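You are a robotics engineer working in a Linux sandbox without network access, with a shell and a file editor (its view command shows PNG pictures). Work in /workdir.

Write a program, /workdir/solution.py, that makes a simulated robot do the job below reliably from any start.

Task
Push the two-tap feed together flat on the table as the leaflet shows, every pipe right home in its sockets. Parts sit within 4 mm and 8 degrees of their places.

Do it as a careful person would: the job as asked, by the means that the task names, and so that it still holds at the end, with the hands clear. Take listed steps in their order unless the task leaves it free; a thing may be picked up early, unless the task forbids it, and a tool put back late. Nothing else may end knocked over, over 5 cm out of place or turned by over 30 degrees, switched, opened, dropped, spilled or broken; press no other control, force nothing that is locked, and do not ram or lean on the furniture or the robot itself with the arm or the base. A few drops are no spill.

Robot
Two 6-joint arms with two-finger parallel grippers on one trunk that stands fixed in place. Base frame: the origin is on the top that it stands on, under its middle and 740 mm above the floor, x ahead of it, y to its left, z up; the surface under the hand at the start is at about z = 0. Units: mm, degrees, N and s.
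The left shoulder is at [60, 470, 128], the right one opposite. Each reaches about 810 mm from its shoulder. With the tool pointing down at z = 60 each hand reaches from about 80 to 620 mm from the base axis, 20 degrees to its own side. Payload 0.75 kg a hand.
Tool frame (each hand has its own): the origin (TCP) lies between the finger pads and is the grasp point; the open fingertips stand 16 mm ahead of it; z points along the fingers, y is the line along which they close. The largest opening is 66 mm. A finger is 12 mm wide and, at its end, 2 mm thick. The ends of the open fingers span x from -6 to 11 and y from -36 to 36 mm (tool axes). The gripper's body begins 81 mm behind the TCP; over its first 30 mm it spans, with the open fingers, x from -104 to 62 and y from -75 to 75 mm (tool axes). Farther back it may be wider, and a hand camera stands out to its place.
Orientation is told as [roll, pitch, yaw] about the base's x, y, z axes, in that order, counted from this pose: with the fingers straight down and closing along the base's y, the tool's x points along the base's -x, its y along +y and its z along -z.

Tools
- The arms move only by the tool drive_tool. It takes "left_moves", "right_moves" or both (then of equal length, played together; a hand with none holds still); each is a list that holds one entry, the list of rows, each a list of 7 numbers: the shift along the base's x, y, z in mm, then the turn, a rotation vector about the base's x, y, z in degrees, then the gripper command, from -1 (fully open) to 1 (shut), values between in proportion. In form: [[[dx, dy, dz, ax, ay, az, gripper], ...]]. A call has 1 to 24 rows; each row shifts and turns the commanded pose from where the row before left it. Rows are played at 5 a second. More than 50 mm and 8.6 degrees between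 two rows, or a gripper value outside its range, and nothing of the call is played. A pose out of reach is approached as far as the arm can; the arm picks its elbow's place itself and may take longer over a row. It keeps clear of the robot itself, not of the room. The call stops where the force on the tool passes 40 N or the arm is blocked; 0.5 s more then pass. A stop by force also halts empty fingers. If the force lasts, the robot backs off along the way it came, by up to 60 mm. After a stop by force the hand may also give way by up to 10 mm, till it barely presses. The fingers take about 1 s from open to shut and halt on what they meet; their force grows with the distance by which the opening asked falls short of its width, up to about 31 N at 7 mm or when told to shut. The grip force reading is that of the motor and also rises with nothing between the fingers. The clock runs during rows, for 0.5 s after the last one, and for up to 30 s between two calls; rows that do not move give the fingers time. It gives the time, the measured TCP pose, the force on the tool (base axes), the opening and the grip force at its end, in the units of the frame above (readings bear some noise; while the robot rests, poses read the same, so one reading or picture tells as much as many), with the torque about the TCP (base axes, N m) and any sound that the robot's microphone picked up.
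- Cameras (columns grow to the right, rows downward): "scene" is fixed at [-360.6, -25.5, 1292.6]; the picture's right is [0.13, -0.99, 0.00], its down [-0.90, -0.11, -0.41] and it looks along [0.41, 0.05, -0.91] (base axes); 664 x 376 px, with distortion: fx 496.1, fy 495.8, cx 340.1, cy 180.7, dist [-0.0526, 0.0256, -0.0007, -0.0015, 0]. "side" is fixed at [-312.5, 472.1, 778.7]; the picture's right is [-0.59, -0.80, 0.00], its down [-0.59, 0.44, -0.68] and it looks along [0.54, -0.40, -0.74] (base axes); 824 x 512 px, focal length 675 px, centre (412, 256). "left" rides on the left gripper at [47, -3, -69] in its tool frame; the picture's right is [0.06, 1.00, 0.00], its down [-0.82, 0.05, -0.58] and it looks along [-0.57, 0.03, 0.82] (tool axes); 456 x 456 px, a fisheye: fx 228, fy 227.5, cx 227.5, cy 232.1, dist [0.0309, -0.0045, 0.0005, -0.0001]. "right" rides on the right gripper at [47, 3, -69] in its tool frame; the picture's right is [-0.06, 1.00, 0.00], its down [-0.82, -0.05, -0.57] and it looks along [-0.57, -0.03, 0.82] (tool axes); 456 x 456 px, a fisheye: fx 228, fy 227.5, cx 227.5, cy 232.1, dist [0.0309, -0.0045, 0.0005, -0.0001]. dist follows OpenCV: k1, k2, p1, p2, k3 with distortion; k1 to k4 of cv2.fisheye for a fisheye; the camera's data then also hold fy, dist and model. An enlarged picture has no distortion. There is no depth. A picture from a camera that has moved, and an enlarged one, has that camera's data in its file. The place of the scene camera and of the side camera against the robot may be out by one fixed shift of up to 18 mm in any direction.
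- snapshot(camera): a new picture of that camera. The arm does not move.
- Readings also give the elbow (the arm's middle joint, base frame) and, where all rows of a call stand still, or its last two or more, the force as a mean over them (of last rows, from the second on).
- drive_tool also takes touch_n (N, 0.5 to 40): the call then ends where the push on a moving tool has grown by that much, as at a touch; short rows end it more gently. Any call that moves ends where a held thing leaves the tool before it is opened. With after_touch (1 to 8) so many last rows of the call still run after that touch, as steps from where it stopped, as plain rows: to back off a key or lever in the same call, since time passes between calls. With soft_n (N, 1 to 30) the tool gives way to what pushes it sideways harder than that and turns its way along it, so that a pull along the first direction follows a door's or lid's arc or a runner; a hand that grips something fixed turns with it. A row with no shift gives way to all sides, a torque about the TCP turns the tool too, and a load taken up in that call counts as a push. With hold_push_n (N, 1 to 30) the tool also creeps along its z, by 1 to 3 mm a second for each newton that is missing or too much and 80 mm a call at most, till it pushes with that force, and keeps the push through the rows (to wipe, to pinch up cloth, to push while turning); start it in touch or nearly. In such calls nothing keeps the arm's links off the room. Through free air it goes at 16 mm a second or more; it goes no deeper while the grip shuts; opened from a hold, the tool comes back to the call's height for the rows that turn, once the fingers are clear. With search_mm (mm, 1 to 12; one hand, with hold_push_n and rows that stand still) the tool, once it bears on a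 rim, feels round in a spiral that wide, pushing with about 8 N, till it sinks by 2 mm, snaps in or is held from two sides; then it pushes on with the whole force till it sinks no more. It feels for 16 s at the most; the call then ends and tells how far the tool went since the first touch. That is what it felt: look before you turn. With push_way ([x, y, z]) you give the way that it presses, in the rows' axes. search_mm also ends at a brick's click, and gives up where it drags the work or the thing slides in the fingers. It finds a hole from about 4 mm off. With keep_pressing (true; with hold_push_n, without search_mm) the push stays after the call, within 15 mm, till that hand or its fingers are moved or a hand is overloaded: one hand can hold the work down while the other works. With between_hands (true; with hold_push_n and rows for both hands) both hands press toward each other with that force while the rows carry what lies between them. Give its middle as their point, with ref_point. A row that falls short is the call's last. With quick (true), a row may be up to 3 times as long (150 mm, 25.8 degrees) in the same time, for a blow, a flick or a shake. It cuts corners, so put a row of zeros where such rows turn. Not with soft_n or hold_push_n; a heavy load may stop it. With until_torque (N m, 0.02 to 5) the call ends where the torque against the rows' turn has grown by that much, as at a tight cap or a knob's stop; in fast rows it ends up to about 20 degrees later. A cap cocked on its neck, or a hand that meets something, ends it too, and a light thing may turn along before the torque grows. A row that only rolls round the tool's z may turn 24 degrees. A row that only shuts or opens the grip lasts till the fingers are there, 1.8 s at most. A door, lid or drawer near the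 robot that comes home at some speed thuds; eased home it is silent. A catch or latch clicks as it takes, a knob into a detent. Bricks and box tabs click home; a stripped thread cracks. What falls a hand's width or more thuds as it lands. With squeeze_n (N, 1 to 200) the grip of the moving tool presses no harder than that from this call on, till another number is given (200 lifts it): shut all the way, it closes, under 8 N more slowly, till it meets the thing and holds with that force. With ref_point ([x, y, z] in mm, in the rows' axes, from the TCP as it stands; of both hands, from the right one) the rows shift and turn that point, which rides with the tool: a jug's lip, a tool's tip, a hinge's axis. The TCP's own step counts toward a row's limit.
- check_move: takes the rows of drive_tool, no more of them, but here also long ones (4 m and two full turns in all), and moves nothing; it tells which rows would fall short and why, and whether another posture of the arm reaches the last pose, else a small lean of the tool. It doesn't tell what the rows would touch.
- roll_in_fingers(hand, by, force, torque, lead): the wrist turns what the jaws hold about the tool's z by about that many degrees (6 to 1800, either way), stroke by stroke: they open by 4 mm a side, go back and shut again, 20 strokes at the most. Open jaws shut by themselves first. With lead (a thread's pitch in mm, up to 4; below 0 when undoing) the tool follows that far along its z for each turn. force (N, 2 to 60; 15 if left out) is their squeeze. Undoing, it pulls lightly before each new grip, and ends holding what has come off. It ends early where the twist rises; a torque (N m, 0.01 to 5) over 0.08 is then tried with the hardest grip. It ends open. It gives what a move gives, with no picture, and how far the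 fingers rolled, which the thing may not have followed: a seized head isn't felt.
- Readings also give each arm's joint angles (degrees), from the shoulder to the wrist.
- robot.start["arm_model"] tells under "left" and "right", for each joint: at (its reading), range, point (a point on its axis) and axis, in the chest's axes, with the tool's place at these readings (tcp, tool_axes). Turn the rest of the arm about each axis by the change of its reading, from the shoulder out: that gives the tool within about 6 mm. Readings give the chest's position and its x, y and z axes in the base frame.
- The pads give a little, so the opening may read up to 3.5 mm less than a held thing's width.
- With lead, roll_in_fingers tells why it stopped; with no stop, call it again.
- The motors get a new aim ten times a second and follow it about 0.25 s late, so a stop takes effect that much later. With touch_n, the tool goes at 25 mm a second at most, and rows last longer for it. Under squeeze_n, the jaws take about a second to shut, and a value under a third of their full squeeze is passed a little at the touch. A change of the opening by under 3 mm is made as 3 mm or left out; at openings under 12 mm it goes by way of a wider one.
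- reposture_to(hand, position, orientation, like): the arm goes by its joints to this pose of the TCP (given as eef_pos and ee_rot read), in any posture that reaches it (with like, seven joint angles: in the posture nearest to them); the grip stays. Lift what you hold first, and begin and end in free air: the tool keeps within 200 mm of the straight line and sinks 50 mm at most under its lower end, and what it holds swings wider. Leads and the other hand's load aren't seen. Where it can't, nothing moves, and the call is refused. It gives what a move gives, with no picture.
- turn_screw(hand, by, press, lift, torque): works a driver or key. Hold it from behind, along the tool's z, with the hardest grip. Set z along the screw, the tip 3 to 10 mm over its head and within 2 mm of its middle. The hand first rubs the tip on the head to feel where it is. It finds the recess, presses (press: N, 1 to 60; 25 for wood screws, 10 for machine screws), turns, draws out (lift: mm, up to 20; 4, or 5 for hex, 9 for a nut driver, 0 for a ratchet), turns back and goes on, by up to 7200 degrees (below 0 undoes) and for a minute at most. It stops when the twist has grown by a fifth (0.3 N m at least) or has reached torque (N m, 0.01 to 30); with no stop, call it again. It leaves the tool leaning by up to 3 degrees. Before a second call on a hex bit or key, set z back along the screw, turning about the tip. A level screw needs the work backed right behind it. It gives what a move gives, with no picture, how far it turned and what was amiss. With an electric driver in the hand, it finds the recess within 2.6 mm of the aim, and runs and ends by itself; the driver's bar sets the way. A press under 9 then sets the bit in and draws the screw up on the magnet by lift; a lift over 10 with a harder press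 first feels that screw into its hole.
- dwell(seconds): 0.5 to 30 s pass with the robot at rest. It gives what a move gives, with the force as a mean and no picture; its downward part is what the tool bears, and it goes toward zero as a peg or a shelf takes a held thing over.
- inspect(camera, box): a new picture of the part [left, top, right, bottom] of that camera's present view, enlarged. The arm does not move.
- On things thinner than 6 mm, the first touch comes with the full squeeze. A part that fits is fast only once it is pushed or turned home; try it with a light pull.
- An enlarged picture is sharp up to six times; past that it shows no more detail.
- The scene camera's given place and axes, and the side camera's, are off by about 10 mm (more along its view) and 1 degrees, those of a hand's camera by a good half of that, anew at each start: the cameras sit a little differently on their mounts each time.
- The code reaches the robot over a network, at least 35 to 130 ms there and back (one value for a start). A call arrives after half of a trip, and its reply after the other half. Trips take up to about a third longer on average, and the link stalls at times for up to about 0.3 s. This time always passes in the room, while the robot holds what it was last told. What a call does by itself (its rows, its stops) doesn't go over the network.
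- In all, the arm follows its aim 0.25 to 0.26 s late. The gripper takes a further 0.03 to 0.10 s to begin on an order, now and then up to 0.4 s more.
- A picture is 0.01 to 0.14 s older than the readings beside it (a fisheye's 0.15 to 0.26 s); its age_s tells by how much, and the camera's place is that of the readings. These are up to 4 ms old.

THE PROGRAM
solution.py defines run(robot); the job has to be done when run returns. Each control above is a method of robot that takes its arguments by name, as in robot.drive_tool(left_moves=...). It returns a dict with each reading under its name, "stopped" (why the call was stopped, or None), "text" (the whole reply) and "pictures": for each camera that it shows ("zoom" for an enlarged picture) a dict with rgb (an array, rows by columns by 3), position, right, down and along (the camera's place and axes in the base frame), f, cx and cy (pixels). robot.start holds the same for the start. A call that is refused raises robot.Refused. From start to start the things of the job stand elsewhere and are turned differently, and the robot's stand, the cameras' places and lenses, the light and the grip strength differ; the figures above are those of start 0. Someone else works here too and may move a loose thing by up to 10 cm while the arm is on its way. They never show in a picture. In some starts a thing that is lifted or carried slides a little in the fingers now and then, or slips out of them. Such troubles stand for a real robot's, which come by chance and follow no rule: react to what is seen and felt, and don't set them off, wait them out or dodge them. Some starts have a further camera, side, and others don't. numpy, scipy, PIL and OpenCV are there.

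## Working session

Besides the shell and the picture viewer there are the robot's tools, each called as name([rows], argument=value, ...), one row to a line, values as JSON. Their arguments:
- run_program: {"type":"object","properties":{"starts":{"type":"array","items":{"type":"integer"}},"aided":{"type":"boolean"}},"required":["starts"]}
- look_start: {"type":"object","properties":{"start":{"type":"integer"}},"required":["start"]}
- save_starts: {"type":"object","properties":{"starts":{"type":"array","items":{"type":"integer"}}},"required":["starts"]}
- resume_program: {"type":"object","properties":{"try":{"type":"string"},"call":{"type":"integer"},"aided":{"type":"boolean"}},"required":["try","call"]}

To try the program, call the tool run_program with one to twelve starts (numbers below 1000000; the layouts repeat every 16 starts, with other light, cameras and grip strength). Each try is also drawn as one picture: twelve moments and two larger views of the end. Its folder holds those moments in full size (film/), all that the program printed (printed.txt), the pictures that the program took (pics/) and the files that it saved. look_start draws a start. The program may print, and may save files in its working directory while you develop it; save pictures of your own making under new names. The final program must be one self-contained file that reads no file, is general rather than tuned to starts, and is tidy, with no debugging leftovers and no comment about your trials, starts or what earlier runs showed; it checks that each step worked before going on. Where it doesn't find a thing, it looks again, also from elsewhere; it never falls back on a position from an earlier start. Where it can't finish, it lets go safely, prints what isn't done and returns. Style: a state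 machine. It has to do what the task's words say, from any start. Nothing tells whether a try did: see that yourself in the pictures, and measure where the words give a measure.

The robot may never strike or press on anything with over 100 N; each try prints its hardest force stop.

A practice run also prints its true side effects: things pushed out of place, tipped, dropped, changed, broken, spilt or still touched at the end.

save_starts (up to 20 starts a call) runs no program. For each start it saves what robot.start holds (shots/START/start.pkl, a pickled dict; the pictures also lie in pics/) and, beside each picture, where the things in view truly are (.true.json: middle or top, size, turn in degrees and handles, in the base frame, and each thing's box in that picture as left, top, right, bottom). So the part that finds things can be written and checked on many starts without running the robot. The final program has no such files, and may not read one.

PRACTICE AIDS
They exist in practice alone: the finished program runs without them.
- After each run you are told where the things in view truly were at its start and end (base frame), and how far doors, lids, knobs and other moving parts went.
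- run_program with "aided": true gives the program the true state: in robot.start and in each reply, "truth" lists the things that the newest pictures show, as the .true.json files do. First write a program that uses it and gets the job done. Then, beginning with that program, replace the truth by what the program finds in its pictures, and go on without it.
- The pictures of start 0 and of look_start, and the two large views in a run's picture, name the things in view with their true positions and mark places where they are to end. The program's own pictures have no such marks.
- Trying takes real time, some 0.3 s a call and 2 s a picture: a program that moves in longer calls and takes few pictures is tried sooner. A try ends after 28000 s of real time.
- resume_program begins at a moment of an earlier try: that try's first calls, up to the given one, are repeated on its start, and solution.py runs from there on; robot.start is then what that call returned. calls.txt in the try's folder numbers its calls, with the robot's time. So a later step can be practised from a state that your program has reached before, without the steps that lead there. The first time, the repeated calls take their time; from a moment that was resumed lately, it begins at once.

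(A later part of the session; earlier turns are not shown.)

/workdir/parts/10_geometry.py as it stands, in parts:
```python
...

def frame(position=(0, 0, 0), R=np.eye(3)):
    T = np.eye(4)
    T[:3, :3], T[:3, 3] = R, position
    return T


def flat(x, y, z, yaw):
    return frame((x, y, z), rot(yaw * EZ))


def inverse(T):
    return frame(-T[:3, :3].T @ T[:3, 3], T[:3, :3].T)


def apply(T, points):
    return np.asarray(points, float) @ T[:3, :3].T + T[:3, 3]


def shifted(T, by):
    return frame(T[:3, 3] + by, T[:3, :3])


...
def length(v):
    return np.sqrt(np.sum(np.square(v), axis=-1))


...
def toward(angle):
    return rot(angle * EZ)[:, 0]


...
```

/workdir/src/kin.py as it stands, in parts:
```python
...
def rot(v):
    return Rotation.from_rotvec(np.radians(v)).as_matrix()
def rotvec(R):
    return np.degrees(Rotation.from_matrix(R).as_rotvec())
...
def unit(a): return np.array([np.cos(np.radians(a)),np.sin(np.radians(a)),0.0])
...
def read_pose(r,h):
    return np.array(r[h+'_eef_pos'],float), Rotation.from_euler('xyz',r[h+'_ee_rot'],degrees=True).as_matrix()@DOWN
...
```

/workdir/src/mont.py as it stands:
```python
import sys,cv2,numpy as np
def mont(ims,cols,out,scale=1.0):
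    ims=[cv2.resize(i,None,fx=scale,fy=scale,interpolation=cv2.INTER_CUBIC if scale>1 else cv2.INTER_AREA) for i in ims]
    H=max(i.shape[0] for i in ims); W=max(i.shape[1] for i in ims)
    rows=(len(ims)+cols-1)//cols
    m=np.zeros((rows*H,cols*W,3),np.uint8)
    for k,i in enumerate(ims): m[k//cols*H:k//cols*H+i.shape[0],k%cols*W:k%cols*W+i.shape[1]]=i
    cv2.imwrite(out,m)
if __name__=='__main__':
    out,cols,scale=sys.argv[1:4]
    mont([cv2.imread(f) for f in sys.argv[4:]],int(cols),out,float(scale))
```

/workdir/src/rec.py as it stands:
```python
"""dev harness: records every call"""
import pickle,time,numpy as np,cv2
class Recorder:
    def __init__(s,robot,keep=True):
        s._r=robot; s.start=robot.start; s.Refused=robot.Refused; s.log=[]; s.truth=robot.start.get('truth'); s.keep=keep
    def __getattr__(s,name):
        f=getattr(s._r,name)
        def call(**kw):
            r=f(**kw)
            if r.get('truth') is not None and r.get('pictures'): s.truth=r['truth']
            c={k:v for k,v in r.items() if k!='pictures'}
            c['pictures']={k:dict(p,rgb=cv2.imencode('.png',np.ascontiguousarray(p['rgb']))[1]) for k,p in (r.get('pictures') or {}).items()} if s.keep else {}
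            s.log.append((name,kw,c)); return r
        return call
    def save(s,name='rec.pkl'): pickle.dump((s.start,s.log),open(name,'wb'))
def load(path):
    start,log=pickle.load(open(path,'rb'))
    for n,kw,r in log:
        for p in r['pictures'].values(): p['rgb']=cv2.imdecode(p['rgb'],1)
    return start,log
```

```bash
cd /workdir
cat > parts/30_shapes.py <<'E'
# ---------------------------------------------------------------- the parts and the leaflet's plan

PIPE_RADIUS, FITTING_RADIUS, BORE_RADIUS, DEPTH = 13.0, 16.0, 13.3, 28.0
TABLE, GREY, BRASS, PAPER, HIDDEN = range(5)


class Shape:
    """A kind of part, made of level tubes. A port is the frame of an open end, x pointing out."""

    def __init__(self, name, radius):
        self.name, self.radius, self.is_pipe = name, radius, radius == PIPE_RADIUS
        self.ports, self.tubes = [], np.zeros((0, 7))
        self.sides, self.rims = np.zeros((0, 8)), np.zeros((0, 14))
        self.balls = np.zeros((0, 4))

    def tube(self, start, end, colour=GREY, thinner=0.0, overlap=0.0):
        span, radius = length(end - start), self.radius - thinner
        axis, count = (end - start) / span, max(1, round(span / 2.5))
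        along = np.linspace(start, end, 2 * count + 1)[1::2]
        self.tubes = np.vstack([self.tubes, [*(start - overlap * axis), *(end + overlap * axis), radius]])
        self.sides = np.vstack([self.sides, np.c_[along, np.tile([*axis, radius, colour], (count, 1))]])
        inside = np.linspace(start, end, 2 + int(span / 10))
        self.balls = np.vstack([self.balls, np.c_[inside, np.full(len(inside), radius)]])
        return self

    def rim(self, port, back, radius, slopes, colour=GREY, crease=False):
        """A round edge between two faces whose normals lean outward by `slopes`."""
        turn = np.radians(np.arange(5, 360, 10))[:, None]
        axis, out = port[:3, 0], np.cos(turn) * port[:3, 1] + np.sin(turn) * EZ
        normals = [np.cos(slope) * out + np.sin(slope) * axis for slope in np.radians(slopes)]
        rows = np.c_[port[:3, 3] - back * axis + radius * out, np.cross(axis, out), np.hstack(normals),
                     np.tile([colour, crease], (len(out), 1))]
        self.rims = np.vstack([self.rims, rows])
        return self

    def end(self, port, chamfer, colour=GREY, thinner=0.0):
        self.rim(port, chamfer, self.radius - thinner, (0, 45), colour)
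        return self.rim(port, 0, self.radius - thinner - chamfer, (45, 90), colour)

    def opening(self, distance, angle):
        port = flat(*distance * toward(angle), angle)
        self.ports.append(port)
        if self.is_pipe:
            return self.end(port, 1.2)
        return self.end(port, 0.6).rim(port, 0, BORE_RADIUS, (90, 90), crease=True)

    def outline(self, eye):
        """Points, tangents, outward normals, colours and crease flags of the edges seen from `eye`."""
        axis, radius = self.sides[:, 3:6], self.sides[:, 6:7]
        sight = eye - self.sides[:, :3]
        sight -= axis * np.sum(sight * axis, 1, keepdims=True)
        cosine = np.minimum(radius / np.maximum(length(sight), 1e-6)[:, None], 1)
        across = np.sqrt(1 - cosine ** 2) * np.cross(axis, unit(sight))
        normals = np.vstack([cosine * unit(sight) + across, cosine * unit(sight) - across])
        sides = np.vstack([self.sides, self.sides])
        sight = unit(eye - self.rims[:, :3])
        first, second = np.sum(sight * self.rims[:, 6:9], 1), np.sum(sight * self.rims[:, 9:12], 1)
        rims = self.rims[np.where(self.rims[:, 13] > 0, first > 0.2, first * second < 0)]
        outward = unit(np.cross(rims[:, 3:6], eye - rims[:, :3]))
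        outward *= np.sign(np.sum(outward * (rims[:, 6:9] + rims[:, 9:12]), 1, keepdims=True))
        return (np.vstack([sides[:, :3] + sides[:, 6:7] * normals, rims[:, :3]]),
                np.vstack([sides[:, 3:6], rims[:, 3:6]]), np.vstack([normals, outward]),
                np.r_[sides[:, 7], rims[:, 12]], np.r_[np.zeros(len(sides)), rims[:, 13]] > 0)

    def hit(self, T, eye, rays, swell=0.0):
        """How far each ray from `eye` runs before it meets this shape placed at T."""
        start, end = self.tubes[:, :3], self.tubes[:, 3:6]
        axis, offset, rays = unit(end - start), apply(inverse(T), eye) - start, rays @ T[:3, :3]
        along, slope = np.sum(offset * axis, 1), rays @ axis.T + 1e-12
        a, b = np.maximum(1 - slope ** 2, 1e-9), rays @ offset.T - slope * along
        square = b * b - a * (length(offset) ** 2 - along ** 2 - (self.tubes[:, 6] + swell) ** 2)
        root = np.sqrt(np.maximum(square, 0))
        caps = (-swell - along) / slope, (length(end - start) + swell - along) / slope
        enter = np.maximum((-b - root) / a, np.minimum(*caps))
        leave = np.minimum((-b + root) / a, np.maximum(*caps))
        return np.where((square > 0) & (enter < leave) & (leave > 0), enter, np.inf).min(1)


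def pipe_shape(name, span):
    body = (span / 2 - 1.2) * EX
    return Shape(name, PIPE_RADIUS).tube(-body, body).opening(span / 2, 0).opening(span / 2, 180)


def elbow_shape(bend=16.5):
    shape = Shape("elbow", FITTING_RADIUS).tube(bend * EX, 46.4 * EX).tube(bend * EY, 46.4 * EY)
    arc = [bend * (EX + EY + toward(angle)) for angle in np.linspace(180, 270, 9)]
    for start, end in zip(arc, arc[1:]):
        shape.tube(start, end, overlap=1.6)
    return shape.opening(47, 0).opening(47, 90)


LONG_PIPE, SHORT_PIPE, ELBOW = pipe_shape("long pipe", 100), pipe_shape("short pipe", 70), elbow_shape()
TEE = (Shape("tee", FITTING_RADIUS).tube(-45.4 * EX, 45.4 * EX).tube(0 * EY, 46.4 * EY)
       .opening(46, 0).opening(46, 180).opening(47, 90))
SOCKET = (Shape("socket", FITTING_RADIUS).tube(-23.4 * EX, 9 * EX).tube(9 * EX, 23 * EX, BRASS, 0.3)
          .opening(24, 180).end(frame(24 * EX), 1.0, BRASS, 0.3)
          .rim(frame(9 * EX), 0, FITTING_RADIUS, (0, 0), crease=True))
KIT = {TEE: 1, LONG_PIPE: 2, ELBOW: 2, SHORT_PIPE: 3, SOCKET: 2}


E
cat > parts/40_pictures.py <<'E'
# ---------------------------------------------------------------- pictures

FINGER_CORNER = np.array([2.5, FULL_OPENING / 2 + 0.7, 16.0])
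FINGER_FACES = np.array([[0, -1, 0, 0], [0, 1, 0.30, 7], [1, 0, 0.30, 7.5], [-1, 0, 0.25, 10], [0, 0, 1, 16],
                         [0, 0, -1, 60]], float)
MAST_BALLS = np.array([[0, 0, 4, 56], [0, 0, 30, 52], [0, 0, 70, 40]]
                      + [[0, 0, z, 30] for z in range(100, 600, 20)], float)
BASE_BALLS = np.array([[x, y * side, z, radius] for side in (1, -1) for x, y, z, radius in
                       [(60, 470, -150, 197), (60, 470, 40, 72), (60, 470, 120, 65)]], float)


def camera_frame(shot):
    axes = np.column_stack([shot["right"], shot["down"], shot["along"]])
    return frame(shot["position"], rot(rotvec(axes)))


def meets_balls(eye, rays, balls):
    offset = balls[:, :3] - eye
    along = rays @ offset.T
    return np.any((along > 0) & (length(offset) ** 2 - along ** 2 < balls[:, 3] ** 2), 1)


def meets_fingers(eye, rays, T, opening, swell):
    met = np.zeros(len(rays), bool)
    for mirror in ([1, 1, 1], [1, -1, 1]):
        origin = apply(inverse(T), eye) * mirror - opening / 2 * EY
        slope = (rays @ T[:3, :3] * mirror) @ FINGER_FACES[:, :3].T + 1e-12
        reach = (FINGER_FACES[:, 3] + swell - FINGER_FACES[:, :3] @ origin) / slope
        met |= np.where(slope < 0, reach, 0).max(1) < np.where(slope > 0, reach, np.inf).min(1)
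    return met


def summit(score, steps):
    """Where each row of `score` peaks, between the steps, and the nearest step's index."""
    index, row = np.clip(score.argmax(1), 1, len(steps) - 2), np.arange(len(score))
    a, b, c = score[row, index - 1], score[row, index], score[row, index + 1]
    between = np.clip(0.5 * (a - c) / np.minimum(a - 2 * b + c, -1e-9), -1, 1)
    return steps[index] + between * (steps[1] - steps[0]), index


class Picture:
    """A hand camera's picture. The parts are bluer than the table, their brass is yellower."""

    def __init__(self, shot, arm):
        self.arm, self.reading = arm, arm.reading_from(shot)
        self.rgb = shot["rgb"].astype(np.float32)
        self.distortion = shot["dist"] if shot.get("model") == "fisheye" else None
        self.focal = np.array([shot["f"], shot.get("fy", shot["f"])])
        self.centre = np.array([shot["cx"], shot["cy"]])
        smooth = cv2.GaussianBlur(self.rgb, (0, 0), 1.0)
        self.hue = np.log(smooth[..., :2].mean(2) + 6) - np.log(smooth[..., 2] + 6)
        self.light = smooth.mean(2)
        self.pixels = np.dstack(np.meshgrid(*map(np.arange, self.light.shape[::-1]))).astype(float)
        self.inside = np.ones(self.light.shape, np.uint8)
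        if self.distortion is not None:
            radius = length(self.pixels - self.centre)
            lit = cv2.erode((self.light > 20).astype(np.uint8), np.ones((3, 3))) > 0
            self.inside = (radius < np.percentile(radius[lit], 99.8) - 5).astype(np.uint8)
        self.labels = None
        self.update_pose()

    def update_pose(self):
        self.T = self.arm.tool_at(self.reading) @ self.arm.mount
        self.eye = self.T[:3, 3]

    def stretch(self, angle):
        return np.polyval([*self.distortion[::-1], 1], angle ** 2)

    def project(self, points):
        local = (points - self.eye) @ self.T[:3, :3]
        if self.distortion is None:
            return local[..., :2] / np.maximum(local[..., 2:], 1e-3) * self.focal + self.centre
        angle = np.arctan2(length(local[..., :2]), local[..., 2])[..., None]
        angle = np.minimum(angle, 1.6)
        return unit(local[..., :2]) * angle * self.stretch(angle) * self.focal + self.centre

    def rays(self, pixels):
        plane = (np.asarray(pixels, float) - self.centre) / self.focal
        if self.distortion is None:
            return unit(np.concatenate([plane, np.ones_like(plane[..., :1])], -1)) @ self.T[:3, :3].T
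        angle = seen = length(plane)[..., None]
        for _ in range(4):
            angle = seen / self.stretch(angle)
        return np.concatenate([unit(plane) * np.sin(angle), np.cos(angle)], -1) @ self.T[:3, :3].T

    def on_plane(self, pixels, z):
        rays = self.rays(pixels)
        return self.eye + rays * (self.eye[2] - z) / np.maximum(-rays[..., 2:], 0.05)

    @staticmethod
    def sample(image, pixels, mode=cv2.INTER_LINEAR, outside=0):
        grid = np.clip(pixels, -1e4, 1e4).astype(np.float32).reshape(len(pixels), -1, 2)
        values = cv2.remap(image, grid, None, mode, borderMode=cv2.BORDER_CONSTANT, borderValue=outside)
        return values.reshape(pixels.shape[:-1] + image.shape[2:])

    def label_at(self, pixels):
        return self.sample(self.labels, pixels, cv2.INTER_NEAREST, HIDDEN)

    def classify(self, hidden):
        """Labels each pixel; `hidden` tells which rays end on something known that is not a part."""
        rays = self.rays(self.pixels[1::3, 1::3])
        masked = hidden(self.eye, rays.reshape(-1, 3)).reshape(rays.shape[:2]) | (rays[..., 2] > -0.3)
        masked = cv2.resize(masked.astype(np.uint8), self.light.shape[::-1], interpolation=cv2.INTER_NEAREST)
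        shown = (masked == 0) & (self.inside > 0)
        bright = shown & (self.light > 0.6 * np.percentile(self.light[self.inside > 0], 80))
        bright = bright if bright.any() else self.inside > 0
        hue = self.hue - np.percentile(self.hue[bright], 65)
        self.shade = self.light / np.median(self.light[bright])
        self.labels = np.select(
            [~shown, (hue < -0.19) & (self.shade < 0.95), (hue > 0.33) & (self.shade > 0.3),
             self.shade < 0.35, hue < -0.09], [HIDDEN, GREY, BRASS, HIDDEN, PAPER], TABLE).astype(np.uint8)

    def edges(self, shape, T, others=(), hidden=None):
        """The visible edge points of a shape at T, with their places and directions in the picture."""
        points, tangents, normals, colours, creases = shape.outline(apply(inverse(T), self.eye))
        points, tangents, normals = apply(T, points), tangents @ T[:3, :3].T, normals @ T[:3, :3].T
        pixels, rays = self.project(points), unit(points + 0.9 * normals - self.eye)
        met = np.min([other.hit(at, self.eye, rays) for other, at in [(shape, T), *others]], 0)
        keep = met > length(points - self.eye) + np.where(creases, -5, 1.5)
        keep &= self.sample(self.inside, pixels, cv2.INTER_NEAREST) > 0
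        if hidden:
            keep &= ~hidden(self.eye, rays)
        along = unit(self.project(points + 0.1 * tangents) - pixels)
        across = along[:, ::-1] * [-1, 1]
        scale = 10 * np.sum(across * (self.project(points + 0.1 * normals) - pixels), 1)
        fields = dict(point=points, normal=normals, colour=colours, free=np.isinf(met) & ~creases, pixel=pixels,
                      along=along, across=across * np.sign(scale)[:, None], scale=np.abs(scale) + 1e-3)
        return {name: values[keep] for name, values in fields.items()}

    def offsets(self, edges, reach, sharp):
        """How far outside the predicted edges the real ones lie (mm), and how clear each is (0 to 1)."""
        spread = np.maximum(reach * edges["scale"], 2.0)[:, None]
        span = min(1.5 * spread.max(), 70) + 5
        steps, row = np.arange(-span, span + 0.1, 0.5 if sharp else 1.0), np.arange(len(spread))
        lines = edges["pixel"][:, None] + steps[:, None] * edges["across"][:, None]
        strips = lines[:, :, None] + np.array([-1.5, 0, 1.5])[:, None] * edges["along"][:, None, None]
        inside = gaussian_filter1d(self.sample(self.inside, lines, cv2.INTER_NEAREST) * 1.0, 3, axis=1) > 0.97
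        window = np.exp(-0.5 * (steps / spread) ** 2) * (np.abs(steps) < 1.5 * spread) * inside
        if sharp:
            colour = self.sample(self.rgb, strips, cv2.INTER_CUBIC).mean(2)
            slope = 2 * length(gaussian_filter1d(colour, 1.6, axis=1, order=1)
                               - gaussian_filter1d(colour, 5, axis=1, order=1))
            _, index = summit(slope * window, steps)
            between, _ = summit(np.take_along_axis(slope, index[:, None] + [-1, 0, 1], 1), np.array([-0.5, 0, 0.5]))
            clear = np.clip((slope[row, index] - 2) / 6, 0, 1) * inside[row, index]
            return (steps[index] + between) / edges["scale"], clear
        slope = gaussian_filter1d(self.sample(self.hue, strips).mean(2), 1.5, axis=1, order=1)
        slope *= np.where(edges["colour"] == BRASS, -1, 1)[:, None]
        slope *= np.clip(self.sample(self.light, lines) / 25 - 1, 0, 1)
        found, index = summit(slope * window, steps)
        clear = np.clip((slope[row, index] - 0.008) / 0.02, 0, 1) * edges["free"] * inside[row, index]
        return found / edges["scale"] + 0.4, clear

    def probes(self, edges, by):
        """Pixels `by` mm outside the free edges (inside, if negative)."""
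        return (edges["pixel"] + by * edges["scale"][:, None] * edges["across"])[edges["free"]]

    def match(self, spot):
        """The shape and pose that best explain the labels around a spot of the picture."""
        centre = self.on_plane(spot, 15)
        spacing = length(self.project(centre + 3 * EX) - spot) / 2 + length(self.project(centre + 3 * EY) - spot) / 2
        shifts = spacing * np.array(list(itertools.product(range(-5, 6), repeat=2)))[:, None]
        best = (0, None, None)
        for shape in KIT:
            for yaw in range(0, 180 if shape.is_pipe else 360, 12):
                T = flat(*centre[:2], shape.radius, yaw)
                T = shifted(T, -T[:3, :3] @ shape.balls[:, :3].mean(0))
                edges = self.edges(shape, T)
                if edges["free"].sum() < 20:
                    continue
                inner = self.label_at(shifts + self.probes(edges, -4))
                outer = self.label_at(shifts + self.probes(edges, 4))
                score = ((inner == edges["colour"][edges["free"]]).mean(1) + 0.5 * (inner == HIDDEN).mean(1)
                         + np.isin(outer, (TABLE, PAPER)).mean(1) - 3 * (outer == HIDDEN).mean(1) - 1)
                if score.max() > best[0]:
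                    moved = self.on_plane(spot + shifts[score > score.max() - 0.02].mean((0, 1)), 15) - centre
                    best = (score.max(), shape, shifted(T, moved))
        return best

    def strangers(self, known):
        """Shapes and poses of the whole parts in view that the `known` ones don't account for."""
        rest = np.isin(self.labels, (GREY, BRASS))
        rays = self.rays(self.pixels[rest])
        for shape, T in known:
            rest[self.labels_mask(rest, rays, shape, T)] = False
        return []
E
cat > tmp/fing.py <<'E'
import sys,pickle; sys.path.insert(0,'src')
for f in ('10_geometry','20_kinematics','30_shapes','40_pictures'): exec(open(f'/workdir/parts/{f}.py').read())
import kin
from mont import mont
L=pickle.load(open('runs/011_start15/log.pkl','rb'))
class A:
    def reading_from(s,shot): return None
    def tool_at(s,r): return np.eye(4)
ims=[]
for i in (0,3):
    e=L[i]; a=A(); a.mount=inverse(frame(*kin.read_pose(e['r'],'left')))@camera_frame(e['pic']); a.mount[:3,3]=[43.4,-2.3,-66.8]
    p=Picture(e['pic'],a); m=meets_fingers(p.eye,p.rays(p.pixels).reshape(-1,3),np.eye(4),e['r']['left_grip_width'],0).reshape(456,456)
    im=((p.rgb[...,::-1]/255)**.55*255).astype(np.uint8); im=cv2.resize(im,None,fx=2,fy=2,interpolation=cv2.INTER_CUBIC)
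    c,_=cv2.findContours(cv2.resize(m.astype(np.uint8),None,fx=2,fy=2),cv2.RETR_LIST,cv2.CHAIN_APPROX_NONE); cv2.drawContours(im,c,-1,(0,0,255),1); ims.append(im[300:])
mont(ims,2,'tmp/a.png',1)
E
python3 tmp/fing.py
```

```text
(no output)
```

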